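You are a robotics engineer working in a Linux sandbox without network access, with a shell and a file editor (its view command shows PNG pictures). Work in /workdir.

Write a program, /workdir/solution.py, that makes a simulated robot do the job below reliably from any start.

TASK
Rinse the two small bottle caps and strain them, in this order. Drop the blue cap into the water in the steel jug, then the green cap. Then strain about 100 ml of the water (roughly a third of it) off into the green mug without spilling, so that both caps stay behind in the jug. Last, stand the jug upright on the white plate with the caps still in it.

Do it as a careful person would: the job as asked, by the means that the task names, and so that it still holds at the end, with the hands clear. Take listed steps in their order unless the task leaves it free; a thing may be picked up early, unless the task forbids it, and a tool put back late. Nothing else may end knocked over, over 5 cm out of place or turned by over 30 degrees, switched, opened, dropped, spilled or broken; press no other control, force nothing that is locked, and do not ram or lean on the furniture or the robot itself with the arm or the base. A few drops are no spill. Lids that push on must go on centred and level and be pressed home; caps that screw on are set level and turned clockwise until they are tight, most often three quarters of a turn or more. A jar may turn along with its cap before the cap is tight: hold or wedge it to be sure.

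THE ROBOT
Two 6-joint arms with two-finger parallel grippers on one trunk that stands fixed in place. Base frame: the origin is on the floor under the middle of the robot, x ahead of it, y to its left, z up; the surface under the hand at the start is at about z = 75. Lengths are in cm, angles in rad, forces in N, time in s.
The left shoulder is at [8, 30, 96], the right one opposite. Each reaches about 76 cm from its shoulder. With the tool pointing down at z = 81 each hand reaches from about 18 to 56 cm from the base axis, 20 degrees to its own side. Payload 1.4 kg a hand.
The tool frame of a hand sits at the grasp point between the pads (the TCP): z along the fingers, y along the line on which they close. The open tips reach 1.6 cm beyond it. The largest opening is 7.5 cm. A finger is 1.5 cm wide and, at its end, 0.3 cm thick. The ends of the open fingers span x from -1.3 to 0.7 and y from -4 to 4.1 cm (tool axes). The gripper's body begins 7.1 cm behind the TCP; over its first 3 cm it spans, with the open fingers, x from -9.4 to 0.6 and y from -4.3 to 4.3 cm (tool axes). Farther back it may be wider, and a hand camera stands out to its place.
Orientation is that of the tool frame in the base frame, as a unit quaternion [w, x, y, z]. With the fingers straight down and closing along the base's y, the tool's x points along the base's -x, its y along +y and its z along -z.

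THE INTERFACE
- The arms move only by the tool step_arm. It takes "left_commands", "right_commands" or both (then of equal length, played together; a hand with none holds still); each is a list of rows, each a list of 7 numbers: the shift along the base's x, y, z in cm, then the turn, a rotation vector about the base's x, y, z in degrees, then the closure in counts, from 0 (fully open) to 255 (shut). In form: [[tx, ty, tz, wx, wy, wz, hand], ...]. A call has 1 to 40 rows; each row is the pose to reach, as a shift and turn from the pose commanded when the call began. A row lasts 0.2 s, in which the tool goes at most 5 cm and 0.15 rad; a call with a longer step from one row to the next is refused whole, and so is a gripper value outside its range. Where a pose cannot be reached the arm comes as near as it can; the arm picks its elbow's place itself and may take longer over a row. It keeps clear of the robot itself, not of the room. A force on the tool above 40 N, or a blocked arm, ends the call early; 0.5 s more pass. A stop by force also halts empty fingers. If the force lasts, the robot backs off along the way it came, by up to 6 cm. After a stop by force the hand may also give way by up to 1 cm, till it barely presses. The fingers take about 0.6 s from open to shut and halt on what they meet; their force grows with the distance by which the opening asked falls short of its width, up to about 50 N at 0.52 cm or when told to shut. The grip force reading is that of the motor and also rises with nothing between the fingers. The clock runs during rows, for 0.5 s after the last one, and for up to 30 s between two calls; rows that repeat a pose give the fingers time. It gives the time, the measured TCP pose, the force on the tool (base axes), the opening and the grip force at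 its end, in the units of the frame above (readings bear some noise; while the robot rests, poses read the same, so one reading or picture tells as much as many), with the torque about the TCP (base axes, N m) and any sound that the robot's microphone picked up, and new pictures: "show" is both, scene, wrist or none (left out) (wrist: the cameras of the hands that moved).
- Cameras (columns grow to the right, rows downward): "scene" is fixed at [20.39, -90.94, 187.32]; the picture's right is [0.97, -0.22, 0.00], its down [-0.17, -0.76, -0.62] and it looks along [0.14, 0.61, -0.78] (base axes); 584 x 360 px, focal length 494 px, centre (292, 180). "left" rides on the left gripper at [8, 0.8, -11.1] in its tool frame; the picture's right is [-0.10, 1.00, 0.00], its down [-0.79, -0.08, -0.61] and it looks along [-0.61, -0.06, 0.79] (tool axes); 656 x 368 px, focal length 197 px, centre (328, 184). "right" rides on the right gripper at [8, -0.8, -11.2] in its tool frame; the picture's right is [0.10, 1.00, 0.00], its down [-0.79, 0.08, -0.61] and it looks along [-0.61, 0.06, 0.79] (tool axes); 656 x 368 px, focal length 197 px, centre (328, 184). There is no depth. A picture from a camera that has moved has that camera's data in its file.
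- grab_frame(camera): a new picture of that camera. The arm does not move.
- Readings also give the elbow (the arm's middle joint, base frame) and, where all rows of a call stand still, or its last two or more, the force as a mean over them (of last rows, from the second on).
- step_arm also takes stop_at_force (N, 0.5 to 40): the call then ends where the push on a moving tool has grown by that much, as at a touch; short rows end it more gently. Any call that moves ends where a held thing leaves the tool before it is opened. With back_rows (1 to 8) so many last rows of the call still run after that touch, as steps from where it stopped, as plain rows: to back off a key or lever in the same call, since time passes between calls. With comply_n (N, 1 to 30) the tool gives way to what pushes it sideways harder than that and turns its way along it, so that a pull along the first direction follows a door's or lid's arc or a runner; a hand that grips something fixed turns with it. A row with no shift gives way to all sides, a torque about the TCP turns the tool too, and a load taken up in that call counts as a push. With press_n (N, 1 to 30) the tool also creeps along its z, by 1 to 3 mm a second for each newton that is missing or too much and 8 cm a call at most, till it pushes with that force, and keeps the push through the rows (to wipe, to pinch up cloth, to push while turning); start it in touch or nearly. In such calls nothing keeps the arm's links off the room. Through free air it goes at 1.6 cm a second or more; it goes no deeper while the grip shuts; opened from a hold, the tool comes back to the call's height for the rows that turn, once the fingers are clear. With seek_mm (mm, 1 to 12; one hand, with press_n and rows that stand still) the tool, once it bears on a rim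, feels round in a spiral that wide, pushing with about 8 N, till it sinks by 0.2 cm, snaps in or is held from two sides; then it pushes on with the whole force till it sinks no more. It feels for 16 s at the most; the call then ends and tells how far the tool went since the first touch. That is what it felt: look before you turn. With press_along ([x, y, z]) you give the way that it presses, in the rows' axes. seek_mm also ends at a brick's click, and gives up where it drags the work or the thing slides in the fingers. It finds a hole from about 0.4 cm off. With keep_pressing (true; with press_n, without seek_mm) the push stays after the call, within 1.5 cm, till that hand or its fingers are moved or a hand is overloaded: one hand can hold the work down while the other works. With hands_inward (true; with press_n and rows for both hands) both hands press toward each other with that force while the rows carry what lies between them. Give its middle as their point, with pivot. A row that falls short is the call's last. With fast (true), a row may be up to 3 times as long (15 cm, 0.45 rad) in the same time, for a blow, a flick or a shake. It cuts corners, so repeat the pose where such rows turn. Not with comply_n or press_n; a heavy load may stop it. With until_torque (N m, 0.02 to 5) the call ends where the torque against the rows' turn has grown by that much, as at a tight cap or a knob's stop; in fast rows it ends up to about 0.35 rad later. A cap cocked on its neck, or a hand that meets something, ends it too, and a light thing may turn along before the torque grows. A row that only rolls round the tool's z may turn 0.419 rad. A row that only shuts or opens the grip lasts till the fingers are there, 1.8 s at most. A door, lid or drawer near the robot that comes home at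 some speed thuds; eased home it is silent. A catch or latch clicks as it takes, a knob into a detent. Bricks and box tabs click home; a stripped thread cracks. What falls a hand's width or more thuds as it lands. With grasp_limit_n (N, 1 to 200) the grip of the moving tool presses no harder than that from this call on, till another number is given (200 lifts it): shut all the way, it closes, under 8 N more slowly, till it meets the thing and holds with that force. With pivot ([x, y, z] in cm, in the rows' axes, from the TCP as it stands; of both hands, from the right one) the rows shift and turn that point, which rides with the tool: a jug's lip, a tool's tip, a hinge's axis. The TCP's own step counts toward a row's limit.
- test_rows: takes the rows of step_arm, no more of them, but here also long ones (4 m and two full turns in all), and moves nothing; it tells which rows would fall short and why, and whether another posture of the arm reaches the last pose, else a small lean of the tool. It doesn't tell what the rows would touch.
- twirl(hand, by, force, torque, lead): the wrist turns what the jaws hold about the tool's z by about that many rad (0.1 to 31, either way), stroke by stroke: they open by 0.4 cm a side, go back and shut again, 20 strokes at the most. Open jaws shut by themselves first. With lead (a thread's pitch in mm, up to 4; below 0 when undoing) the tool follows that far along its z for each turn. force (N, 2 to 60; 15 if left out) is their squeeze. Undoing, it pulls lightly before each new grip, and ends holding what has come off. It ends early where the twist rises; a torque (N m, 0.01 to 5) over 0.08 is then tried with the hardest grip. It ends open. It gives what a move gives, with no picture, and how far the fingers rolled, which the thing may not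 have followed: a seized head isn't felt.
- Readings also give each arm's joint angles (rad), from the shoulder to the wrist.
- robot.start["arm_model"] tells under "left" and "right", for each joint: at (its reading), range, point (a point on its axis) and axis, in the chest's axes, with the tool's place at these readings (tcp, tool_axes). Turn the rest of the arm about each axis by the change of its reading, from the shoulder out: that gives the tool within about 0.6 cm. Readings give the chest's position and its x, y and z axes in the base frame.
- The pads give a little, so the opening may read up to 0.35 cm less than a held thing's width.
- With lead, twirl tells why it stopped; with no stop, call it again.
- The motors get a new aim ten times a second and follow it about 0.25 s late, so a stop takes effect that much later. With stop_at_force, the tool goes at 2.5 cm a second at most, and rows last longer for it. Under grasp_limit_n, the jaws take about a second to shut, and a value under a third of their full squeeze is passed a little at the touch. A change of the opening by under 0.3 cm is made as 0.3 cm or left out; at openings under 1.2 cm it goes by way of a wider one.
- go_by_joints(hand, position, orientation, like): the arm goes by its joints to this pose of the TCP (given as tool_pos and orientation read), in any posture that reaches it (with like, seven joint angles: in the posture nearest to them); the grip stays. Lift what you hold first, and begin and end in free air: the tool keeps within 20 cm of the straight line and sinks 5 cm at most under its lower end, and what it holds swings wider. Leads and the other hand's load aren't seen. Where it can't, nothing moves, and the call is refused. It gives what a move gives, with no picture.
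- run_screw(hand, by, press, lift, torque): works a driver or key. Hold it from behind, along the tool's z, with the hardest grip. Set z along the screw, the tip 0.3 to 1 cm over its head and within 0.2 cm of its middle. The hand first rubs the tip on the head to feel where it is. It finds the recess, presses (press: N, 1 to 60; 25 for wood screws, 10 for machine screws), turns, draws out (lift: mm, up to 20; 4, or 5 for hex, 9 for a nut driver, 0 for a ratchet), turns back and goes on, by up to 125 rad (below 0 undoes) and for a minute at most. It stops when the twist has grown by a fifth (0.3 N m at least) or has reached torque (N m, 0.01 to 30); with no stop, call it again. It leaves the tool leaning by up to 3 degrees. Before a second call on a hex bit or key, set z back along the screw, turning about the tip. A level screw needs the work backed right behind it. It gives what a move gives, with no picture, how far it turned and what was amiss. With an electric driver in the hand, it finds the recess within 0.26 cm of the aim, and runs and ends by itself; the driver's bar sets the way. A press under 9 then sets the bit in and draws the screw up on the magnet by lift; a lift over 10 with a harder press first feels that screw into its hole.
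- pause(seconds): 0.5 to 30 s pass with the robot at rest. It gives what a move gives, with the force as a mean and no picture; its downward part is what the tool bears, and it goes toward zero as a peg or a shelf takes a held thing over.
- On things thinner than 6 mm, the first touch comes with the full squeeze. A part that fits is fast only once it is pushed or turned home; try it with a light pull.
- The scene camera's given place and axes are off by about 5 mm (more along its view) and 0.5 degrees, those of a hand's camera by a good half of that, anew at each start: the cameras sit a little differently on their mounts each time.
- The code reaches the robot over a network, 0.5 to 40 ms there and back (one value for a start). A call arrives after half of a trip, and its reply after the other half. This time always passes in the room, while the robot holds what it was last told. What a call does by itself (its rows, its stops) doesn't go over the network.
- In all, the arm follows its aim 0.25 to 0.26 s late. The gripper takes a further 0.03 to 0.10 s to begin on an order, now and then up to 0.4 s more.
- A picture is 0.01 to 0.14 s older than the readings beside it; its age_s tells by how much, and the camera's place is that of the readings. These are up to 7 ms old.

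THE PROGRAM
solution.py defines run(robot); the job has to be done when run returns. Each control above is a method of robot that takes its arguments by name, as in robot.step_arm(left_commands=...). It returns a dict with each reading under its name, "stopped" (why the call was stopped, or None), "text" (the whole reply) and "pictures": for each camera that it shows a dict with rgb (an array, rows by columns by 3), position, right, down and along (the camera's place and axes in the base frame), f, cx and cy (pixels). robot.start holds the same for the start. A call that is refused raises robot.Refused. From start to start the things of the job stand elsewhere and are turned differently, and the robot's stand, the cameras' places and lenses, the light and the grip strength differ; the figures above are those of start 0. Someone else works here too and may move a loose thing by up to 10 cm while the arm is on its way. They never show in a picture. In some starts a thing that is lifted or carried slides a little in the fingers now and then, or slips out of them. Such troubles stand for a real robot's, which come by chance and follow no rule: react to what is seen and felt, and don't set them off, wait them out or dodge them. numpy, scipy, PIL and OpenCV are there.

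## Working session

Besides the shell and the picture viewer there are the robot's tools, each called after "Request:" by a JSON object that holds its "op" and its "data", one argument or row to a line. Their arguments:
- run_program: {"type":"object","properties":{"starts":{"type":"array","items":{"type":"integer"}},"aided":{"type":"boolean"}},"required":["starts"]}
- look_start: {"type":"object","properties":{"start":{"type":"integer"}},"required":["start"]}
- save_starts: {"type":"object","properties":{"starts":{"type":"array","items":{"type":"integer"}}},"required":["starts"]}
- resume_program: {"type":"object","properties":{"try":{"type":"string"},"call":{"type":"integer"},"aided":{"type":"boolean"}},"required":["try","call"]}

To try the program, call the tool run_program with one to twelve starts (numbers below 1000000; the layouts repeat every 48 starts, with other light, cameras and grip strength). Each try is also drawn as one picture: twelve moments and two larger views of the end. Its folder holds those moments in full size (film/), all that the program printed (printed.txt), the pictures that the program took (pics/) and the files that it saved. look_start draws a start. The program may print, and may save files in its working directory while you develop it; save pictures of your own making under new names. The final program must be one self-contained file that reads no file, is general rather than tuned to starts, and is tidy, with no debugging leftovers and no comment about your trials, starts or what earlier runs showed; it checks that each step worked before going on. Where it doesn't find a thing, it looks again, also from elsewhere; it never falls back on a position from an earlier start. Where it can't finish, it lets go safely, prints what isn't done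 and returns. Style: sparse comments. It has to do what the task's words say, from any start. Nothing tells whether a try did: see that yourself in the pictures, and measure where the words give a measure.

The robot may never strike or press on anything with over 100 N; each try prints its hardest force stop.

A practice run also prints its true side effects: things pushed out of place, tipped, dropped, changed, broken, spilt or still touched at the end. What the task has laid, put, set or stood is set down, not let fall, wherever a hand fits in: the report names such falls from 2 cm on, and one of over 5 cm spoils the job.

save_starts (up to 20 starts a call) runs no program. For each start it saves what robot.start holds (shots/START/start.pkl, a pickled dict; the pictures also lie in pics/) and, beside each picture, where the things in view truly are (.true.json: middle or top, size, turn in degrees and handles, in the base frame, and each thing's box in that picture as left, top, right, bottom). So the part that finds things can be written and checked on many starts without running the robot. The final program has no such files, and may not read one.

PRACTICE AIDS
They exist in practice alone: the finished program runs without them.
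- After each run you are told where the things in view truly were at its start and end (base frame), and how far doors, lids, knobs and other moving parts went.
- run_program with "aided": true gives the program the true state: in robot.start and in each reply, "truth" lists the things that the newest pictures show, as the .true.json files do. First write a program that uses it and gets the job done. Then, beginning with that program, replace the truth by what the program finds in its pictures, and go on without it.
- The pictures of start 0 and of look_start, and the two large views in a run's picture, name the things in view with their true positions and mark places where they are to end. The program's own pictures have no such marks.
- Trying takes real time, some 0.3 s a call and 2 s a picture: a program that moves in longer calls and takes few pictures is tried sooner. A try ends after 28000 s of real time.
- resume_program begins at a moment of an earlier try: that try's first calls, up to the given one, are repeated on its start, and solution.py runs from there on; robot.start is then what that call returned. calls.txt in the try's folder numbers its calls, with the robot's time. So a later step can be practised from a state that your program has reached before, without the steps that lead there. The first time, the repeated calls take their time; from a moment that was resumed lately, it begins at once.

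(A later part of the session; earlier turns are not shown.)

```bash
cd /workdir; cat dev/p2_plan.py dev/p3_see.py
```

```text
# ---------------------------------------------------------------- shapes and free paths

CAP_SIZE = {"blue": (1.6, 1.3), "green": (1.35, 1.1)}
MUG_RADIUS, MUG_HEIGHT = 3.9, 9.5
PLATE_RADIUS, PLATE_HEIGHT, PLATE_FLOOR = 9.9, 2.0, 0.6
JUG_HEIGHT, JUG_MOUTH, JUG_FOOT, JUG_SPOUT = 11.0, 3.45, 4.3, 4.4
JUG_WALL, JUG_FLOOR, JUG_KG = 0.1, 0.3, 0.18
# The jug's and the mug's own x points to the handle.
STRAP_WIDTH, EAR_WIDTH = 1.5, 1.4
JUG_LIP = np.array([-JUG_SPOUT, 0, JUG_HEIGHT])
JUG_STRAP = np.array([[3.6, 0, 9.1], [4.5, 0, 9.55], [5.5, 0, 9.7], [6.5, 0, 9.5], [7.3, 0, 8.9], [7.85, 0, 8.0],
                      [8.0, 0, 7.2], [7.8, 0, 6.1], [7.2, 0, 5.0], [6.3, 0, 4.0], [5.3, 0, 3.35], [4.3, 0, 3.05]])
MUG_EAR = np.array([[4.3, 0, 7.9], [5.5, 0, 8.1], [6.7, 0, 7.3], [7.2, 0, 5.9], [6.9, 0, 4.4], [5.9, 0, 3.2],
                    [4.5, 0, 2.5]])
# Upright cylinders that enclose each thing: offset along its x, radius, height.
COLUMNS = {"jug": [(0, JUG_FOOT, 6), (0, 3.8, JUG_HEIGHT), (-3.4, 1.1, JUG_HEIGHT), (5, 1.1, 9.8), (7, 1.1, 9.6)],
           "mug": [(0, MUG_RADIUS, MUG_HEIGHT), (5, 1.2, 8.7), (6.7, 1.1, 8.3)],
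           "plate": [(0, PLATE_RADIUS, PLATE_HEIGHT)],
           "blue": [(0, *CAP_SIZE["blue"])], "green": [(0, *CAP_SIZE["green"])]}


def jug_radius(h):
    return np.maximum(JUG_FOOT - 0.09 * h, JUG_MOUTH)


JUG_SKIN = np.vstack([ring(jug_radius(h), h, 16) for h in (0, 2, 4, 6, 7.5, 9, JUG_HEIGHT)] + [JUG_LIP, JUG_STRAP])


def jug_rim(n):
    """Points on the rim and their outward directions."""
    a = (np.arange(n) + 0.5) * 2 * np.pi / n - np.pi
    a = a - 0.3 * np.sin(a)
    r = JUG_MOUTH - 0.08 + (JUG_SPOUT - JUG_MOUTH) * np.exp(-(a / 0.42) ** 2)
    points = np.column_stack([-r * np.cos(a), r * np.sin(a), np.full(n, JUG_HEIGHT - 0.1)])
    out = np.cross(UP, np.roll(points, -1, axis=0) - np.roll(points, 1, axis=0))
    return points, out / np.linalg.norm(out, axis=1, keepdims=True)


JUG_RIM = jug_rim(180)[0]


def water_below(up, height):
    """Millilitres in the jug under the plane up . p = height, given in the jug's frame."""
    z = np.arange(JUG_FLOOR + 0.025, JUG_HEIGHT, 0.05)
    r = jug_radius(z) - JUG_WALL
    s = np.clip((height - up[2] * z) / (np.hypot(up[0], up[1]) + 1e-4) / r, -1, 1)
    return 0.05 * np.sum(r * r * (np.arccos(-s) + s * np.sqrt(1 - s * s)))


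def water_kept(J):
    """What the jug can hold in this pose."""
    return water_below(J[2, :3], (JUG_RIM @ J[2, :3]).min())


def hand_balls(width):
    """Balls (x, y, z, radius) that fill the hand and its camera, in the tool frame."""
    balls = [(x, s * (width / 2 + y), z, r) for s in (-1, 1)
             for x, y, z, r in ((0, 0.1, 0.9, 0.7), (-0.6, 0.2, -0.6, 1.1), (-1.2, 0.5, -2.6, 1.7), (-2.2, 0.9, -5.2, 2.6))]
    balls += [(x, y, -9, 2.3) for x in (-7.4, -4.4, -1.4) for y in (-3, 0, 3)]
    return np.array(balls + [(-4.4, 0, -12.5, 3.6), (3, 0, -12.3, 1.5), (8, 0, -11.3, 2.4)])


def hand_hulls(width):
    """Convex point sets that cover the hand in its own camera's picture."""
    finger = np.array([[0.75, 0, 1.6], [-0.7, 0, 1.6], [-4.7, 0, -4.3], [-6, 0, -7], [0.75, 0, -7], [0.75, 0.3, 1.6],
                       [0.75, 2.9, -5.0], [0.75, 2.6, -7], [-4.4, 3.6, -4.6], [-5.5, 3.2, -7]]) + [0, width / 2, 0]
    body = np.array([[x, y, z] for x in (-9.4, 0.6) for y in (-4.5, 4.5) for z in (-6.6, -12)])
    return finger, finger * [1, -1, 1], body


def arm_balls(kin, q, width):
    """Balls for a whole arm, in the base frame."""
    P, _, T = kin.places(q)
    hand = hand_balls(width)
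    wrist = apply(T, kin.wrist)
    links = np.vstack([np.linspace(P[1], P[2], 5)[2:], np.linspace(P[2], P[3], 6)[1:], wrist,
                       wrist + 4.5 * unit(P[4] - wrist)])
    return np.vstack([np.column_stack([apply(T, hand[:, :3]), hand[:, 3]]),
                      np.column_stack([links, np.full(len(links), 4.2)])])


class Obstacles:
    """Things on the table, the robot's own stand and the other arm."""

    def __init__(self, things, balls):
        self.columns = np.array([[*apply(T, [x, 0, 0])[:2], r, T[2, 3] + h]
                                 for name, T in things.items() for x, r, h in COLUMNS[name]] + [[0, 0, 6, 200]])
        self.balls = balls

    def room(self, balls):
        """Least distance of balls from anything but the table top."""
        P, r, C = balls[:, :3], balls[:, 3], self.columns
        side = np.linalg.norm(P[:, None, :2] - C[:, :2], axis=2) - C[:, 2]
        over = P[:, 2:] - C[:, 3]
        things = np.hypot(np.maximum(side, 0), np.maximum(over, 0)) + np.minimum(np.maximum(side, over), 0)
        stand = np.maximum.reduce([P[:, 0] - 15, abs(P[:, 1]) - 45, P[:, 2] - 92])
        return min((np.minimum(things.min(axis=1), stand) - r).min(), self.from_arm(balls).min() - 1.5)

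    def from_arm(self, balls):
        return np.linalg.norm(balls[:, None, :3] - self.balls[:, :3], axis=2) - self.balls[:, 3] - balls[:, 3:]


def headroom(balls):
    return (balls[:, 2] - balls[:, 3]).min() - TABLE


def route(start, goal, weights, slack, detour, tries=300):
    """Corners of a short path along which slack stays above zero, or no worse than at the nearer end."""
    ends = min(slack(start), 0), min(slack(goal), 0)

    def length(a, b):
        return np.linalg.norm((a - b) * weights)

    def free(a, b):
        steps = np.linspace(a, b, int(length(a, b) / 1.5) + 2)[1:-1]
        for x in steps[np.argsort(np.arange(len(steps)) % 4, kind="stable")]:
            allowed = min(0, ends[0] + 0.15 * length(x, start), ends[1] + 0.15 * length(x, goal))
            if slack(x) < allowed - 0.2:
                return False
        return True

    if free(start, goal):
        return [start, goal]
    dice = np.random.default_rng(0)
    vias = sorted((detour(dice) for _ in range(tries)), key=lambda v: length(start, v) + length(v, goal))
    first, last = [], []
    for via in vias:
        if slack(via) > 0:
            a, b = free(start, via), free(via, goal)
            if a and b:
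                return [start, via, goal]
            first += [via] * a
            last += [via] * b
    for a in first[:8]:
        for b in last[:8]:
            if free(a, b):
                return [start, a, b, goal]
    return None


# ---------------------------------------------------------------- finding things

# An edge is (feature, full contrast, weight, points, outward directions), in the thing's own frame and as seen from
# the given eyes. The feature is higher inside it, or lower with a negative contrast; with a tuple, either will do.

def arc(eyes, radius, z, near, n):
    """The part of a circle that faces the eye, or the rest of it."""
    half = np.arccos(np.minimum(radius / (np.hypot(eyes[:, :1], eyes[:, 1:2]) + 1e-6), 0.9))
    a = np.arctan2(eyes[:, 1:2], eyes[:, :1])
    a = a + half * np.linspace(-0.9, 0.9, n) if near else a + np.pi + (np.pi - half) * np.linspace(-0.9, 0.9, n)
    out = np.dstack([np.cos(a), np.sin(a), np.zeros_like(a)])
    return out * radius + UP * z, out


def flanks(eyes, radii, heights):
    half = np.arccos(np.minimum(radii / (np.hypot(eyes[:, :1], eyes[:, 1:2]) + 1e-6), 1))
    a = np.arctan2(eyes[:, 1:2], eyes[:, :1]) + np.hstack([half, -half])
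    out = np.dstack([np.cos(a), np.sin(a), np.zeros_like(a)])
    return out * np.tile(radii, 2)[:, None] + UP * np.tile(heights, 2)[:, None], out


def both_sides(points, width):
    sides = np.repeat([[0, 1, 0], [0, -1, 0]], len(points), axis=0)
    return np.vstack([points, points]) + sides * width / 2, sides


def cap_edges(name, eyes):
    radius, height = CAP_SIZE[name]
    return [(name, 1, 1, *arc(eyes, radius, 0, True, 8)), (name, 1, 1, *arc(eyes, radius, height, False, 8))]


def mug_edges(name, eyes):
    heights = np.linspace(1.5, MUG_HEIGHT - 1, 6)
    return [("green", 1, 1, *flanks(eyes, np.full(6, MUG_RADIUS), heights)),
            ("green", 1, 0.5, *arc(eyes, MUG_RADIUS - 0.2, 0, True, 8)),
            ("green", -1, 1, *arc(eyes, MUG_RADIUS - 0.1, MUG_HEIGHT, True, 12)),
            ("green", 1, 0.4, *both_sides(MUG_EAR[1:6], EAR_WIDTH))]


def plate_edges(name, eyes):
    return [("pink", 1, 1, ring(1.9, PLATE_FLOOR, 12), ring(1, 0, 12)),
            ("light", (0.25,), 1, ring(PLATE_RADIUS, PLATE_HEIGHT, 36), ring(1, 0, 36))]


def jug_edges(name, eyes):
    return [("light", -0.7, 1, *jug_rim(40)), ("light", (0.5,), 0.25, *both_sides(JUG_STRAP[1:8], STRAP_WIDTH))]


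EDGES = {"blue": cap_edges, "green": cap_edges, "mug": mug_edges, "plate": plate_edges, "jug": jug_edges}


def agreement(view, name, poses, reach):
    """How well each pose explains a picture, and the share of its edges that is in sight."""
    R, p = poses[:, :3, :3].transpose(0, 2, 1), poses[:, None, :3, 3]
    eyes = ((view.eye - p) @ poses[:, :3, :3])[:, 0]
    reach = np.maximum(reach, 1.1 * np.linalg.norm(eyes, axis=1) / view.f)[:, None, None]
    score = seen = total = 0
    for feature, contrast, weight, points, out in EDGES[name](name, eyes):
        step = view.probe(feature, (points - out * reach) @ R + p) - view.probe(feature, (points + out * reach) @ R + p)
        step = np.tanh(1.5 * (abs(step) / contrast[0] if isinstance(contrast, tuple) else step / contrast))
        score = score + weight * np.nan_to_num(step).mean(axis=1)
        seen = seen + weight * np.isfinite(step).mean(axis=1)
        total += weight
    return score / total, seen / total


def rating(views, name, poses, reach):
    """The mean agreement over the views that show the thing; it falls where less than one does."""
    score, seen = np.sum([agreement(view, name, poses, reach) for view in views], axis=0)
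    return score / np.maximum(seen, 0.8)


def upright(X):
    poses = np.tile(np.eye(4), (len(X), 1, 1))
    poses[:, :3, :3] = Rotation.from_rotvec(X[:, 3:] * UP).as_matrix()
    poses[:, :3, 3] = X[:, :3]
    return poses


def grid(*axes):
    return np.stack(np.meshgrid(*axes, indexing="ij"), axis=-1).reshape(-1, len(axes))


def find(views, name, around=None, span=12.0, lift=0.0):
    """The best standing pose of a thing and its rating, anywhere on the table or around a place."""
    step = 0.7 if name in CAP_SIZE else 1.0
    low, high = ((16, -55), (92, 58)) if around is None else (around[:2] - span, around[:2] + span + 0.01)
    X = grid(np.arange(low[0], high[0], step), np.arange(low[1], high[1], step), [TABLE + lift], [0.0])
    reach = 0.8 * step
    X = X[np.argsort(-rating(views, name, upright(X), reach))[:40]]
    turn = rad(15) * (name in ("jug", "mug"))
    if turn:
        X = (X[:, None] + grid([0], [0], [0], np.arange(24) * turn)).reshape(-1, 4)
    for keep in (30, 12, 6, 3, 2, 1):
        X = X[np.argsort(-rating(views, name, upright(X), reach))[:keep]]
        step, turn, reach = step * 0.5, turn * 0.55, max(reach * 0.6, 0.2)
        around = np.array([-1, 0, 1])
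        X = (X[:, None] + grid(around * step, around * step, [0], around * turn if turn else [0])).reshape(-1, 4)
    poses = upright(X)
    best = poses[np.argmax(rating(views, name, poses, reach))]
    return best, rating(views, name, best[None], 0.6 if name == "plate" else 0.4)[0]


def find_held(views, J, pinch):
    """The pose of a jug that may have slid from J between fingers that meet at pinch, and its rating."""
    doubt = np.array([0.6, 0.2, 0.6, rad(6)])

    def poses(X):
        slides = np.tile(np.eye(4), (len(X), 1, 1))
        slides[:, :3, :3] = R = Rotation.from_rotvec(X[:, 3:] * [0, 1, 0]).as_matrix()
        slides[:, :3, 3] = pinch - R @ pinch + X[:, :3]
        return J @ slides

    shifts, around = np.arange(-2, 2.1, 0.5), np.array([-1, 0, 1])
    X = grid(shifts, [0], shifts, rad(np.arange(-24, 25, 3)))
    steps, reach = np.array([0.4, 0.2, 0.4, rad(2.5)]), 0.5
    for keep in (20, 10, 5, 3, 2, 1, 1):
        merit = rating(views, "jug", poses(X), reach) - 0.005 * np.log1p((X / doubt) ** 2).sum(axis=1)
        best = X[np.argsort(-merit)[:keep]]
        X = (best[:, None] + grid(*np.outer(steps, around))).reshape(-1, 4)
        steps, reach = steps * 0.6, max(reach * 0.7, 0.2)
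    return poses(best)[0], rating(views, "jug", poses(best), 0.4)[0]


def through_mouth(view, J, points, margin):
    """Whether points inside the jug, given in its frame, can be seen through its mouth."""
    eye = apply(inverse(J), view.eye)
    at_rim = points + (eye - points) * (JUG_HEIGHT - points[..., 2:]) / (eye[2] - points[..., 2:])
    return np.hypot(at_rim[..., 0], at_rim[..., 1]) < JUG_MOUTH - margin


def water_level(view, J):
    """Height of the line on the jug's far wall below which it is paler and bluer, and how plain that line is."""
    heights = np.arange(2.0, 9.3, 0.05)
    a = bearing(apply(inverse(J), view.eye)) + np.pi + np.linspace(-1.2, 1.2, 49)
    r = jug_radius(heights)[:, None] - JUG_WALL
    x, y = r * np.cos(a), r * np.sin(a)
    wall = np.dstack([x, y, heights[:, None] - x * J[2, 0] - y * J[2, 1]])
    tone = view.sample(np.log(view.rgb + 8) @ np.float32([-0.5, 0, 1.5]), apply(J, wall))
    seen = through_mouth(view, J, wall, 0.4) & (view.sample(view.free, apply(J, wall)) > 0)
    rise = 6
    seen = seen[:-2 * rise] & seen[2 * rise:]
    steps = np.tanh((tone[:-2 * rise] - tone[2 * rise:]) / 0.4) * seen
    scores = blur((steps.sum(axis=1) / np.maximum(seen.sum(axis=1), 16))[:, None], 2.5)[:, 0]
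    return heights[rise + np.argmax(scores)], scores.max()


def shows_inside(view, J, name):
    """Square centimetres of a cap's colour that are seen through the jug's mouth."""
    points = grid(np.arange(-4, 4, 0.15), np.arange(-4, 4, 0.15), [1.5])[None]
    seen = through_mouth(view, J, points, 0.3)
    r, g, b = cv2.split(view.sample(np.log(blur(view.rgb, 1.0) + 8), apply(J, points)))
    hue = (b - (r + g) / 2 if name == "blue" else g - (r + b) / 2)[seen]
    return 0.15 ** 2 * np.sum(hue > np.median(hue) + 0.1) if seen.any() else 0.0
```

```bash
cd /workdir; cat dev/p4_arm.py dev/p5_cell.py
```

```text
# ---------------------------------------------------------------- arms

class Trouble(Exception):
    """A step that did not work."""


class Arm:
    """Moves in calibrated poses; joint angles are always those that the motors read."""
    WEIGHTS = np.array([45, 45, 35, 22, 17, 10])
    # How far the joints yield (rad per N m) to the arm's own weight and to a load.
    SAG = np.array([0, 0, 0, 0.006, 0.006, 0])
    GIVE = np.array([0.014, 0.014, 0.014, 0.1, 0.1, 0.1])

    def __init__(self, cell, name):
        self.cell, self.name, self.kin, self.cal = cell, name, cell.kinematics[name], cell.calibration
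        self.side = 1 if name == "left" else -1
        self.friction = rad([0.2, 0.55, 0.28, 0.2, 0.3, 0.3])
        self.ways = np.zeros(6)
        self.closure = 0
        self.load, self.load_at = 0.0, np.zeros(3)
        self.rest = tool_pose(self.polar(28, rad(-50), 100), self.side * rad(50), 0)
        w, x, y, z = self.reading("orientation")
        tool = frame(Rotation.from_quat([x, y, z, w]).as_matrix(), self.reading("tool_pos"))
        self.given_mount = inverse(tool) @ View(cell.last["pictures"][name]).pose

    def reading(self, what):
        return self.cell.last[f"{self.name}_{what}"]

    @property
    def other(self):
        return self.cell.arms["right" if self.name == "left" else "left"]

    @property
    def q(self):
        return np.array(self.reading("joint angles"))[Kinematics.JOINTS]

    @property
    def width(self):
        return self.reading("gripper_width")

    @property
    def mount(self):
        return self.cal.mount(self.name, self.given_mount)

    @property
    def pose(self):
        return self.fk(self.q, self.ways)

    def torques(self, q):
        return self.kin.torques(q, self.load, self.load_at)

    def bias(self, q, ways=0):
        return self.cal.bias(self.name, self.torques(q), ways)

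    def fk(self, q, ways=0):
        return self.cal.foot(self.name) @ self.kin.fk(q + self.bias(q, ways))

    def ik(self, T, ways=0):
        q = self.kin.ik(inverse(self.cal.foot(self.name)) @ T)
        return None if q is None else q - self.bias(q, ways)

    def balls(self, q, width=None):
        balls = arm_balls(self.kin, q + self.bias(q), self.width if width is None else width)
        return np.column_stack([apply(self.cal.foot(self.name), balls[:, :3]), balls[:, 3]])

    def polar(self, radius, inward, z):
        return self.kin.base + heading(-self.side * inward) * radius + UP * z

    def distance(self, point):
        return np.linalg.norm((point - self.kin.base)[:2])

    def outward(self, point):
        return bearing(point - self.kin.base)

    def step(self, rows, **options):
        self.cell.last = self.cell.robot.step_arm(**{self.name + "_commands": rows}, **options)
        return self.cell.last["stopped"]

    def aim(self, q, ways, load):
        """The pose to command so that friction and weight leave the joints at q."""
        own = self.kin.torques(q)
        extra = self.kin.torques(q, load, self.load_at) - own
        return self.kin.fk(q + self.friction * ways + self.SAG * own - self.GIVE * extra)

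    def follow(self, path, load=None):
        """Goes through a list of joint angles, one a row, while what it bears changes to load."""
        q, ways = self.q, self.ways
        aims = [self.aim(q, ways, self.load)]
        loads = np.linspace(self.load, self.load if load is None else load, len(path) + 1)[1:]
        for goal, kg in zip(path, loads):
            q, ways = goal, np.clip(ways + (goal - q) / 0.002, -1, 1)
            aims += between(aims[-1], self.aim(q, ways, kg), 4.8, 0.145)
        aims.append(aims[-1])
        reversal, self.ways, self.load = ways - self.ways, ways, loads[-1]
        for i in range(0, len(aims) - 1, 40):
            R, p = aims[i][:3, :3], aims[i][:3, 3]
            stopped = self.step([[*(T[:3, 3] - p).tolist(), *np.degrees(rotvec(T[:3, :3] @ R.T)).tolist(), self.closure]
                                 for T in aims[i + 1:i + 41]])
            if stopped:
                raise Trouble(f"the {self.name} arm was stopped: {stopped}")
        if not self.closure:
            self.friction = np.clip(self.friction + 0.06 * reversal * np.clip(q - self.q, -0.01, 0.01), 0, 0.02)

    def through(self, poses, load=None):
        path = [self.q]
        for T in poses:
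            q = self.ik(T, self.ways)
            if q is None or self.kin.margin(q) < -0.01:
                raise Trouble(f"the {self.name} arm cannot reach that far")
            path += list(np.linspace(path[-1], q, int(abs(q - path[-1]).max() / 0.15) + 2)[1:])
        self.follow(path[1:], load)

    def line(self, T, step=2.5, turn=0.1, load=None):
        self.through(between(self.pose, T, step, turn), load)

    def settle(self, T, tolerance=0.15):
        for _ in range(3):
            distance, angle = gap(self.pose, T)
            if distance < tolerance and angle < tolerance / 15:
                break
            self.line(T, 0.8, 0.04)

    def slack(self, q, obstacles, keep, floor, width=None):
        """Above zero where the arm stays clear of things by keep, of the table by floor, and of its joint stops."""
        if q is None:
            return -9.0
        margin = 30 * (self.kin.margin(q) - 0.04)
        if margin < -1:
            return margin
        balls = self.balls(q, width)
        low = headroom(balls) - floor
        return min(obstacles.room(balls) - keep, margin, low if low < 0 else 3.0)

    def effort(self, poses, obstacles, width):
        """A cost for close work at these poses: it grows as the room shrinks, and is infinite where there is none."""
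        least = 3.0
        for T in poses:
            least = min(least, self.slack(self.ik(T), obstacles, 0.8, 0.0, width))
            if least < 0:
                return np.inf
        return (3 - least) ** 2

    def travel(self, T, keep=4.0):
        """Goes to a pose by a free path."""
        obstacles = self.cell.obstacles(self)
        start, goal = self.q, self.ik(T)

        def slack(q):
            return self.slack(q, obstacles, keep, keep)

        def detour(dice):
            return (start + (goal - start) * dice.uniform() + dice.normal(size=6) * [0.25, 0.3, 0.3, 0.4, 0.3, 0.3]
                    + [0, -0.2, -0.1, -0.1, 0, 0])

        corners = goal is not None and route(start, goal, self.WEIGHTS, slack, detour)
        if not corners:
            raise Trouble(f"no free path for the {self.name} arm")
        path = []
        for a, b in zip(corners, corners[1:]):
            rows = max(abs(b - a)[[0, 4, 5]].sum() + abs((b - a)[1:4].sum()), abs(b - a) @ self.WEIGHTS / 35) / 0.12
            path += list(np.linspace(a, b, int(rows) + 2)[1:])
        self.follow(path)

    def park(self):
        if gap(self.pose, self.rest)[0] > 4:
            self.travel(self.rest)

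    def jaws(self, width, force=200):
        self.closure = int(round(255 * np.clip(1 - width / 7.5, 0, 1)))
        self.step([[0] * 6 + [self.closure]] * 3, grasp_limit_n=force)

    def look(self, learn=False):
        """A hand picture; with learn, the table in it also refines the calibration."""
        view = View(self.cell.robot.grab_frame(camera=self.name)["pictures"][self.name])
        tool = self.pose
        view.pose = tool @ self.mount
        view.hide(self.other.balls(self.other.q))
        for hull in hand_hulls(self.width):
            view.free &= 1 - view.outline(apply(tool, hull), 5)
        if learn:
            bare = view.without(self.cell.things)
            found = self.cal.map.locate(bare, tool[:3, 3], self.cal.doubt(self.name))
            if found:
                self.cal.add(self.name, (self.q, self.torques(self.q), self.ways), self.given_mount, bare.pose, *found)
                self.cal.fit()
                view.pose = self.pose @ self.mount
        return view

    def vantage(self, target, distance, slant):
        """A tool pose from which the camera sees the target, with the slant of its view in a range; or None."""
        dice, obstacles = np.random.default_rng(len(self.cell.visits)), self.cell.obstacles(self)
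        hand, here, options = inverse(self.mount), self.q, []
        for _ in range(2500):
            tilt, farther = dice.uniform(*slant), dice.uniform(1, 1.6)
            back = heading(dice.uniform(-np.pi, np.pi)) * np.sin(tilt) + UP * np.cos(tilt)
            ray = unit([dice.uniform(-0.8, 0.8), dice.uniform(-0.52, -0.42), 1])
            R = rot(back * dice.uniform(-np.pi, np.pi)) @ rot(unit(np.cross(ray, -back)) * np.arccos(-ray @ back))
            eye = target + back * distance * farther
            T = frame(R, eye) @ hand
            q = self.ik(T)
            if q is not None and self.kin.margin(q) > 0.08:
                stale = sum(np.linalg.norm(eye - old) < 8 for old in self.cell.visits)
                cost = np.linalg.norm((q - here) * self.WEIGHTS) + 60 * abs(ray[0]) + 100 * farther + 60 * stale
                options.append((cost, q, eye, T))
        for _, q, eye, T in sorted(options, key=lambda option: option[0]):
            sight = np.column_stack([np.linspace(eye, target, 12)[:-2], np.linspace(0, 2, 10)])
            if self.slack(q, obstacles, 3.5, 8) > 0 and obstacles.from_arm(sight).min() > 0:
                return T
        return None


# ---------------------------------------------------------------- the workplace

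class Cell:
    """The robot, its calibration and what is known about the things on the table."""
    # Radius, inward angle, height, azimuth from the radius and lean of the poses that calibrate an arm.
    ROUND = [(42, -5, 94, 80, 25), (44, 30, 94, -90, -15), (50, 10, 100, -30, 25), (48, 40, 94, 70, 25),
             (44, 50, 96, 100, -15), (34, 15, 94, 100, -15), (34, 30, 94, -10, 25), (34, 5, 94, -100, -15)]
    SWEEP = [(40, 0), (58, 25), (58, -22), (36, -30), (36, 30), (66, 0), (26, 0), (52, 45), (52, -45)]
    SURE = {"blue": 0.35, "green": 0.35, "mug": 0.2, "plate": 0.4, "jug": 0.5}
    HEIGHT = {"blue": 1, "green": 1, "mug": 6, "plate": 1, "jug": 9}

    def __init__(self, robot):
        self.robot, self.last = robot, robot.start
        chest = np.array(robot.start["chest position"])
        self.kinematics = {name: Kinematics(robot.start["arm_model"][name], chest) for name in ("left", "right")}
        self.calibration = Calibration(self.kinematics)
        self.arms = {name: Arm(self, name) for name in self.kinematics}
        self.things = {}
        self.visits = []

    def place(self, name):
        return self.things[name][:3, 3]

    def obstacles(self, arm, skip=(), alone=False):
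        """What is in an arm's way; alone counts on the other arm being parked."""
        things = {name: T for name, T in self.things.items() if name not in skip}
        other = arm.other
        return Obstacles(things, other.balls(other.ik(other.rest) if alone else other.q))

    def scene(self):
        view = View(self.robot.grab_frame(camera="scene")["pictures"]["scene"])
        if self.calibration.scene is not None:
            view.pose = self.calibration.scene.pose
        for arm in self.arms.values():
            view.hide(arm.balls(arm.q))
        return view

    def calibrate(self):
        for arm in self.arms.values():
            arm.line(shifted(arm.pose, UP * 11))
        for arm in self.arms.values():
            arm.park()
        scene = self.scene()
        scene.rgb = (scene.rgb + self.scene().rgb) / 2
        self.calibration.begin(scene)
        for name in EDGES:
            self.spot(name, [scene])
        for arm in self.arms.values():
            for radius, inward, z, azimuth, lean in self.ROUND:
                arm.travel(tool_pose(arm.polar(radius, rad(inward), z), -arm.side * rad(inward + azimuth), rad(lean)))
                arm.look(learn=True)
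            arm.park()
        for name in list(self.things):
            self.spot(name, [scene])

    def spot(self, name, views, anywhere=False):
        """Notes where the pictures show a thing; False if they do not."""
        tall = {other: T for other, T in self.things.items() if other != name and other in ("jug", "mug")}
        views = [view.without(tall) for view in views]
        known = name in self.things
        T, score = find(views, name, self.place(name) if known else None)
        if score < self.SURE[name] and known and anywhere:
            T, score = find(views, name)
        if score > self.SURE[name]:
            self.things[name] = T
        return score > self.SURE[name]

    def moved(self, name, views):
        """Whether a thing has left its place, or None if the pictures do not show it. Only a new place is noted."""
        before = self.things[name]
        if not self.spot(name, views):
            return None
        distance, angle = gap(before, self.things[name])
        if distance > 1 or name == "jug" and angle > rad(15):
            return True
        self.things[name] = before
        return False

    def glance(self, skip=()):
        """Keeps track of things that have been moved."""
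        scene = self.scene()
        for name in list(self.things):
            if name not in skip:
                self.moved(name, [scene])
        return scene

    def peek(self, arm, target, distance=20.0, slant=(20, 40)):
        """A picture of a point from a place that has not been tried in vain, or None."""
        T = arm.vantage(target, distance, rad(slant))
        if T is None:
            return None
        arm.travel(T)
        view = arm.look(learn=True)
        self.visits.append(view.eye)
        return view

    def study(self, name, busy=None, slant=(20, 40)):
        """Takes a close look at a thing with a hand that is not busy, and searches the table if need be."""
        self.visits = []
        hints = 2 * (name in self.things)
        sweep = list(self.SWEEP)
        for _ in range(16):
            if not hints and not sweep:
                break
            target = self.place(name) + UP * self.HEIGHT[name] if hints else np.array([*sweep.pop(0), TABLE + 4])
            arm = busy.other if busy else min(self.arms.values(), key=lambda arm: arm.distance(target))
            if not busy:
                arm.other.park()
            view = self.peek(arm, target, 20.0 if hints else 28.0, slant) or self.peek(arm, target, 28.0, (0, 55))
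            if view and self.spot(name, [view], anywhere=True):
                if np.linalg.norm((self.place(name) - target)[:2]) < 5:
                    return view
                hints = 1
            elif hints == 2 and self.spot(name, [self.scene()], anywhere=True) or hints:
                hints -= 1
        raise Trouble(f"cannot find the {name}")
```

```bash
cd /workdir; cat dev/p6_caps.py dev/p7_jug.py dev/p8_run.py
```

```text
# ---------------------------------------------------------------- the caps

def cheapest(options, complaint):
    """The option whose first item, its cost, is least."""
    best = min(options, key=lambda option: option[0], default=[np.inf])
    if not np.isfinite(best[0]):
        raise Trouble(complaint)
    return best


class Cap:
    OPENING, FORCE = 5.5, 14

    def __init__(self, cell, name):
        self.cell, self.name = cell, name
        self.diameter = 2 * CAP_SIZE[name][0]
        self.arm = self.picked_at = None

    def held(self):
        return self.arm is not None and self.arm.closure == 255 and self.arm.width > 0.8

    def drop_options(self, arm):
        """Tool poses with the fingertips just inside the jug's mouth."""
        mouth = self.cell.place("jug") + UP * (JUG_HEIGHT - 0.3)
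        obstacles = self.cell.obstacles(arm, ("jug", self.name), alone=True)
        for lean in rad([5, 20, 35, 45]):
            T = tips_at(mouth, arm.outward(mouth), lean)
            yield 3 * lean + arm.effort([T, shifted(T, UP * 6)], obstacles, 4.0), T

    def grasp_options(self):
        centre = self.cell.place(self.name)
        for arm in self.cell.arms.values():
            onward = min(cost for cost, _ in self.drop_options(arm)) + arm.distance(centre) / 10
            obstacles = self.cell.obstacles(arm, (self.name,), alone=True)
            for lean in rad([0, 15, 30, 45]):
                for turn in rad(np.arange(-120, 121, 15)):
                    T = tips_at(centre + UP * (0.25 + 0.75 * np.sin(lean)), arm.outward(centre) + turn, lean)
                    way = [shifted(T, UP * z) for z in (0.2, 4, 8, 13)]
                    yield onward + 5 * lean + abs(turn) + arm.effort(way, obstacles, self.OPENING), arm, T

    def pick(self):
        cell, name = self.cell, self.name
        _, arm, T = cheapest(self.grasp_options(), f"no room to grasp the {name} cap")
        self.arm = arm
        planned = cell.place(name)
        arm.other.park()
        arm.jaws(self.OPENING)
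        arm.travel(shifted(T, UP * 13))
        for height in (3.0, 0.0):
            view = arm.look(learn=True)
            crowded = [cell.moved(other, [view]) for other in ("jug", "mug") if height]
            if not cell.spot(name, [view]) or np.linalg.norm(cell.place(name) - planned) > 1.5 or any(crowded):
                raise Trouble(f"things around the {name} cap are not where they were")
            self.picked_at = shifted(T, cell.place(name) - planned)
            arm.line(shifted(self.picked_at, UP * height), 1.0 + height / 2)
        arm.settle(self.picked_at)
        arm.jaws(0, self.FORCE)
        if abs(arm.width - self.diameter) > 0.5:
            arm.jaws(self.OPENING)
            raise Trouble(f"missed the {name} cap")
        arm.line(shifted(self.picked_at, UP * 13), 2.0)

    def drop(self):
        cell, arm = self.cell, self.arm
        _, T = cheapest(self.drop_options(arm), "the jug is out of reach")
        planned = cell.place("jug")
        arm.travel(shifted(T, UP * 6))
        for height in (1.8, 0.0):
            views = [arm.look()]
            if not (cell.spot("jug", views) or cell.spot("jug", views + [cell.scene()])):
                cell.study("jug", busy=arm)
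                arm.other.park()
            if np.linalg.norm(cell.place("jug") - planned) > 1.5:
                raise Trouble("the jug is not where it was")
            goal = shifted(T, cell.place("jug") - planned + UP * height)
            arm.line(goal, 1.2)
            arm.settle(goal, 0.25)
        if not self.held():
            raise Trouble(f"lost the {self.name} cap")
        arm.jaws(arm.width + 1.0)
        arm.line(shifted(arm.pose, UP * 7))
        arm.jaws(7.5)

    def in_jug(self):
        cell = self.cell
        for slant in ((0, 7), (5, 14)):
            view = cell.study("jug", slant=slant)
            if shows_inside(view, cell.things["jug"], self.name) > 1.5:
                return True
        return False

    def rinse(self):
        cell, name = self.cell, self.name
        for _ in range(7):
            dropped = False
            try:
                if not self.held():
                    if not cell.spot(name, [cell.glance()], anywhere=True) or self.arm:
                        cell.study(name)
                    self.pick()
                self.drop()
                dropped = True
            except Trouble as trouble:
                print(f"trying again: {trouble}")
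                self.back_off()
            if self.held():
                cell.glance(skip=[name])
            elif self.in_jug() or dropped and not self.on_table():
                cell.things.pop(name, None)
                return
        raise Trouble(f"cannot get the {name} cap into the jug")

    def on_table(self):
        try:
            self.cell.study(self.name)
        except Trouble:
            return False
        return True

    def back_off(self):
        arm = self.arm
        if arm is not None:
            height = arm.pose[2, 3] - TABLE
            if height < 16:
                arm.line(shifted(arm.pose, UP * min(16 - height, 13)))
            if not self.held():
                arm.jaws(7.5)

    def let_go(self):
        if self.held():
            self.arm.travel(shifted(self.picked_at, UP * 13))
            self.arm.line(shifted(self.picked_at, UP * 0.2), 1.5)
            self.arm.jaws(self.OPENING)
        self.back_off()


# ---------------------------------------------------------------- the jug

# The tool's pose and the way back from it in the jug's frame, the opening to come in with and the range that it reads
# when shut, and a cost.
Grip = namedtuple("Grip", "pose back opening widths cost")
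# Only a pinch on the handle's edges can pour. A pinch on the rim turns the jug when its handle cannot be reached.
HANDLE_GRIPS = [Grip(tool_pose([x, 0, z], np.pi, rad(lean)), np.array([4, 0, 3]), 4.5, (0.9, 1.8), cost)
                for lean, x, z, cost in ((65, 6.2, 5.9, 0), (55, 6.5, 4.8, 1.5), (75, 6.0, 7.9, 1.5))]
RIM_GRIPS = [Grip(tips_at(heading(at) * (JUG_MOUTH - 0.1) + heading(at + along) * (1.5 * lean - 0.5) + UP * 8.4,
                          at + along, lean), UP * 4.5, 2.4, (0.1, 1.6), 3 + 8 * abs(lean - 0.25))
             for at in rad([-110, -85, -60, 60, 85, 110]) for along in rad([-90, 90]) for lean in rad([5, 20, 35])]

Pour = namedtuple("Pour", "azimuth skew rise")


def pour_pose(mug, pour, tilt):
    """The jug tilted toward the azimuth, its spout turned aside by skew; the lip nears the mug as it tilts."""
    toward = heading(pour.azimuth)
    J = frame(rot(np.cross(UP, toward) * tilt) @ rot(UP * (pour.azimuth + np.pi + pour.skew)), np.zeros(3))
    lip = apply(J, JUG_RIM[np.argmax(JUG_RIM @ heading(np.pi - pour.skew))])
    short = np.interp(tilt, rad([0, 15, 38]), [7.5 + 2 * pour.rise, 6 + 2 * pour.rise, 1.3])
    height = np.interp(tilt, rad([0, 38, 62]), [14.5, 14.3 + pour.rise, 12.3 + pour.rise / 2])
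    return shifted(J, mug - toward * short + UP * height - lip)


class Jug:
    LIFT = 3.5
    WANTED, LEAST = 100.0, 86.0

    def __init__(self, cell):
        self.cell = cell
        self.arm = self.grip = self.in_hand = None
        self.water = 300.0

    # ------------------------------------------------------------ choosing grips

    def skin_room(self, J, obstacles):
        return obstacles.room(np.column_stack([apply(J, JUG_SKIN), np.full(len(JUG_SKIN), 0.5)]))

    def grip_cost(self, arm, grip, J, obstacles):
        T = J @ grip.pose
        back = shifted(T, J[:3, :3] @ grip.back)
        return arm.effort([T, back, shifted(T, UP * self.LIFT), shifted(back, UP * 5)], obstacles, grip.opening)

    def pour_options(self, arm, tool):
        mug = self.cell.place("mug")
        obstacles = self.cell.obstacles(arm, ("jug",), alone=True)
        for skew in rad([0, 12, -12, 24, -24, 34, -34]):
            for azimuth in arm.outward(mug) + rad(np.arange(-100, 101, 10)):
                for rise in (0.0, 1.5):
                    pour = Pour(azimuth, skew, rise)
                    poses = [pour_pose(mug, pour, tilt) for tilt in rad([67, 0, 15, 27, 38, 52])]
                    cost = arm.effort([J @ tool for J in poses], obstacles, 1.5)
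                    if np.isinf(cost):
                        break
                    if min(self.skin_room(J, obstacles) for J in poses) > 0.7:
                        yield cost + 15 * abs(skew) + rise, pour
                        break

    def plate_options(self, arm, tool):
        plate = self.cell.place("plate")
        obstacles = self.cell.obstacles(arm, ("jug", "plate"), alone=True)
        grip = HANDLE_GRIPS[0]._replace(pose=tool)
        for short in (0.0, 1.5):
            for turn in rad(np.arange(-75, 76, 15)):
                out = arm.outward(plate)
                J = standing(plate - heading(out) * short, out + np.pi + turn, PLATE_FLOOR)
                if self.skin_room(J, obstacles) > 1:
                    yield self.grip_cost(arm, grip, J, obstacles) + abs(turn) + 4 * short, J

    def resting_places(self):
        """Free spots on the table with every heading of the jug."""
        obstacles = self.cell.obstacles(self.cell.arms["left"], ("jug",), alone=True)
        poses = (standing((x, y), yaw) for x, y, yaw in
                 grid(np.arange(32, 61, 4), np.arange(-24, 29, 4), rad(np.arange(0, 360, 20))))
        return [J for J in poses if self.skin_room(J, obstacles) > 3]

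    def plan(self, options):
        """The first grip on the way to one for which there are options, and where it has to leave the jug, if at all."""
        cell, J = self.cell, self.cell.things["jug"]
        obstacles = {arm: cell.obstacles(arm, ("jug",), alone=True) for arm in cell.arms.values()}

        def use(arm, tool):
            return min((cost for cost, _ in options(arm, tool)), default=np.inf)

        goals = [(grip.cost + use(arm, grip.pose), arm, grip) for arm in obstacles for grip in HANDLE_GRIPS]
        goals = sorted((goal for goal in goals if np.isfinite(goal[0])), key=lambda goal: goal[0])[:3]
        if self.arm:
            starts = [(0.0, self.arm, self.grip)]
            plans = [(use(self.arm, self.in_hand), self.arm, self.grip, None)] * (self.grip.opening > 4)
        else:
            starts = [(grip.cost + self.grip_cost(arm, grip, J, obstacles[arm]), arm, grip)
                      for arm in obstacles for grip in HANDLE_GRIPS + RIM_GRIPS]
            starts = sorted((start for start in starts if np.isfinite(start[0])), key=lambda start: start[0])[:8]
            plans = [(cost + self.grip_cost(arm, grip, J, obstacles[arm]), arm, grip, None)
                     for cost, arm, grip in goals]
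        least = min((plan[0] for plan in plans), default=np.inf)
        regrip = 4.0
        if goals and starts and least > starts[0][0] + goals[0][0] + regrip:
            for P in sorted(self.resting_places(), key=lambda P: gap(P, J) @ np.array([1, 6])):
                way = regrip + gap(P, J) @ np.array([1, 6]) / 15
                if starts[0][0] + goals[0][0] + way > least:
                    break
                onward = min(cost + self.grip_cost(arm, grip, P, obstacles[arm]) for cost, arm, grip in goals)
                for cost, arm, grip in starts:
                    if cost + way + onward < least:
                        cost += way + onward + self.grip_cost(arm, grip, P, obstacles[arm])
                        plans.append((cost, arm, grip, P))
                        least = min(least, cost)
        return cheapest(plans, "no way to hold the jug for this")[1:]

    # ------------------------------------------------------------ handling

    @property
    def kg(self):
        return JUG_KG + self.water / 1000

    def held(self):
        return self.arm is not None and self.grip.widths[0] < self.arm.width < self.grip.widths[1]

    def update(self):
        if not self.held():
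            raise Trouble("the jug is not in the fingers")
        self.cell.things["jug"] = self.arm.pose @ inverse(self.in_hand)

    def take(self, arm, grip):
        cell = self.cell
        J = cell.things["jug"]
        T = J @ grip.pose
        back = shifted(T, J[:3, :3] @ grip.back)
        arm.other.park()
        arm.jaws(grip.opening)
        arm.travel(shifted(back, UP * 5))
        arm.line(back, 1.5)
        arm.settle(back, 0.3)
        moved = cell.moved("jug", [cell.scene() if grip.opening > 4 else arm.look()])
        if moved is None:
            cell.study("jug", busy=arm)
            arm.other.park()
            moved = gap(J, cell.things["jug"]) @ np.array([1, 4]) > 1.2
        if moved:
            arm.line(shifted(back, UP * 5))
            raise Trouble("the jug is not where it was")
        arm.line(T, 0.8)
        arm.settle(T, 0.2)
        self.arm, self.grip, self.in_hand = arm, grip, grip.pose
        if gap(arm.pose, T)[0] > 0.8:
            self.release()
            raise Trouble("something is in the way of the hand")
        arm.jaws(0)
        self.update()
        arm.load_at = apply(inverse(grip.pose), [0, 0, 4])
        arm.through([shifted(T, UP * z) for z in np.linspace(0, 0.8, 8)], load=self.kg)
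        arm.line(shifted(T, UP * self.LIFT), 0.7)
        arm.settle(shifted(T, UP * self.LIFT), 0.3)
        self.update()

    def carry(self, goal):
        """Takes the jug, upright and low, to a pose above the table."""
        arm = self.arm
        obstacles = self.cell.obstacles(arm, ("jug",))
        weights = np.array([50, 1, 1, 12])

        def coordinates(J):
            out = arm.outward(J[:3, 3])
            return np.array([out, arm.distance(J[:3, 3]), J[2, 3] - TABLE, bearing(J[:3, 0]) - out])

        def pose(x):
            return standing(arm.kin.base + heading(x[0]) * x[1], x[0] + x[3], x[2])

        def slack(x):
            room = self.skin_room(pose(x), obstacles) - 0.7
            return room if room < -1 else min(room, arm.slack(arm.ik(pose(x) @ self.in_hand), obstacles, 1.2, 1.0))

        self.update()
        start, end = coordinates(self.cell.things["jug"]), coordinates(goal)
        facing = bearing(self.in_hand[:3, 1]) - np.pi / 2
        start[3], end[3] = wrap(start[3] + facing) - facing, wrap(end[3] + facing) - facing

        def detour(dice):
            via = start + (end - start) * dice.uniform() + dice.normal(size=4) * [0.2, 8, 0, 0.4]
            return np.r_[via[:2], dice.choice([self.LIFT, self.LIFT, 8, 12]), via[3]]

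        corners = route(start, end, weights, slack, detour)
        if not corners:
            raise Trouble("no free path for the jug")
        arm.through([pose(x) @ self.in_hand for a, b in zip(corners, corners[1:])
                     for x in np.linspace(a, b, int(np.linalg.norm((b - a) * weights) / 1.3) + 2)[1:]])
        arm.settle(goal @ self.in_hand, 0.3)
        self.update()

    def set_down(self, J):
        arm, T = self.arm, J @ self.in_hand
        arm.line(shifted(T, UP * 0.8), 0.7)
        arm.settle(shifted(T, UP * 0.8), 0.25)
        arm.line(T, 0.25)
        arm.through([T] * 8, load=0.0)
        self.cell.things["jug"] = J
        self.release()

    def release(self):
        arm, grip = self.arm, self.grip
        self.arm, arm.load = None, 0.0
        arm.jaws(grip.opening)
        T = arm.pose
        back = shifted(T, (T @ inverse(grip.pose))[:3, :3] @ grip.back)
        arm.through(between(T, back, 1.0, 0.1) + between(back, shifted(back, UP * 5), 2.0, 0.1))
        arm.jaws(7.5)

    def hold_for(self, options):
        """Gets the jug into a grip for which there are options, by way of the table if need be."""
        for _ in range(4):
            if not self.arm:
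                self.measure(self.cell.study("jug", slant=(24, 36)))
            self.cell.glance(skip=["jug"])
            arm, grip, rest = self.plan(options)
            if not self.arm:
                self.take(arm, grip)
            if rest is None:
                return
            self.carry(shifted(rest, UP * self.LIFT))
            if self.skin_room(rest, self.cell.obstacles(arm, ("jug",))) > 1:
                self.set_down(rest)
        raise Trouble("no grip on the jug will do")

    # ------------------------------------------------------------ water

    def measure(self, view):
        level, plain = water_level(view, self.cell.things["jug"])
        if plain > 0.25:
            self.water = water_below(UP, level)
        return plain > 0.25

    def inspect(self):
        """Has the free hand look at the held jug, to see how it hangs and how much is in it. Gives that picture."""
        cell, arm = self.cell, self.arm
        cell.visits = []
        for _ in range(4):
            view = cell.peek(arm.other, cell.place("jug") + UP * 9, 19.0, (22, 36))
            if view is None:
                arm.other.park()
                self.carry(shifted(self.nearer(arm.other), UP * self.LIFT))
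                continue
            J, score = find_held([view], cell.things["jug"], self.in_hand[:3, 3])
            if score > cell.SURE["jug"]:
                self.in_hand, cell.things["jug"] = inverse(J) @ arm.pose, J
                if self.measure(view):
                    return view
        raise Trouble("cannot see the water in the jug")

    def nearer(self, arm):
        """A resting place within the holder's reach, some way toward an arm."""
        J, obstacles = self.cell.things["jug"], self.cell.obstacles(self.arm, ("jug",), alone=True)
        aim = max(arm.distance(J[:3, 3]) - 12, 42)
        places = sorted(self.resting_places(),
                        key=lambda P: gap(P, J) @ np.array([1, 10]) + 3 * abs(arm.distance(P[:3, 3]) - aim))
        for P in places:
            if self.grip_cost(self.arm, self.grip, P, obstacles) < 4:
                return P
        raise Trouble("no free place for the jug")

    def tip(self, pour, keep):
        """Tilts the jug over the mug till it can hold no more than keep, and rights it again."""
        arm, mug = self.arm, self.cell.place("mug")
        tilts = rad(np.arange(72, 20, -1))
        holds = [water_kept(pour_pose(mug, pour, tilt)) for tilt in tilts]
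        dry, last = np.interp([self.water + 45, keep], holds, tilts)

        def sweep(a, b, step):
            poses = [pour_pose(mug, pour, tilt) @ self.in_hand for tilt in np.linspace(a, b, int(abs(b - a) / step) + 2)]
            arm.through(poses[1:])
            return poses[-1]

        arm.settle(sweep(0, dry, rad(2.2)), 0.15)
        self.update()
        if self.cell.moved("mug", [self.cell.scene()]):
            sweep(dry, 0, rad(2.2))
            raise Trouble("the mug is not where it was")
        sweep(dry, last - rad(2), rad(0.7))
        arm.settle(sweep(last - rad(2), last, rad(0.7)), 0.12)
        self.cell.last = self.cell.robot.pause(seconds=2.5)
        sweep(last, last - rad(12), rad(1.5))
        arm.settle(sweep(last - rad(12), 0, rad(2.2)), 0.3)
        self.update()

    def strain(self):
        cell = self.cell
        self.hold_for(self.pour_options)
        arm, full, excess = self.arm, None, 0.0
        for _ in range(5):
            _, pour = cheapest(self.pour_options(arm, self.in_hand), "the mug is out of reach")
            mug = cell.place("mug")
            self.carry(pour_pose(mug, pour, 0))
            views = [cell.scene()]
            if full is None:
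                views.append(self.inspect())
                full = self.water
            if cell.moved("mug", views) is None:
                cell.study("mug", busy=arm)
            arm.other.park()
            if np.linalg.norm(cell.place("mug") - mug) > 1:
                continue
            self.carry(pour_pose(mug, pour, 0))
            keep = full - self.WANTED + 3
            self.tip(pour, keep - excess)
            self.inspect()
            arm.other.park()
            print(f"about {full - self.water:.0f} ml poured")
            if full - self.water > self.LEAST:
                return
            excess += self.water - keep
        raise Trouble("too little water came out")

    def serve(self):
        cell = self.cell
        for _ in range(4):
            self.hold_for(self.plate_options)
            _, J = cheapest(self.plate_options(self.arm, self.in_hand), "the plate is out of reach")
            views = [cell.scene()]
            if cell.moved("plate", views):
                continue
            self.carry(shifted(J, UP * self.LIFT))
            if not cell.moved("plate", [cell.scene()]):
                self.set_down(J)
                return
        raise Trouble("the plate does not stay in place")


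def run(robot):
    pass
```

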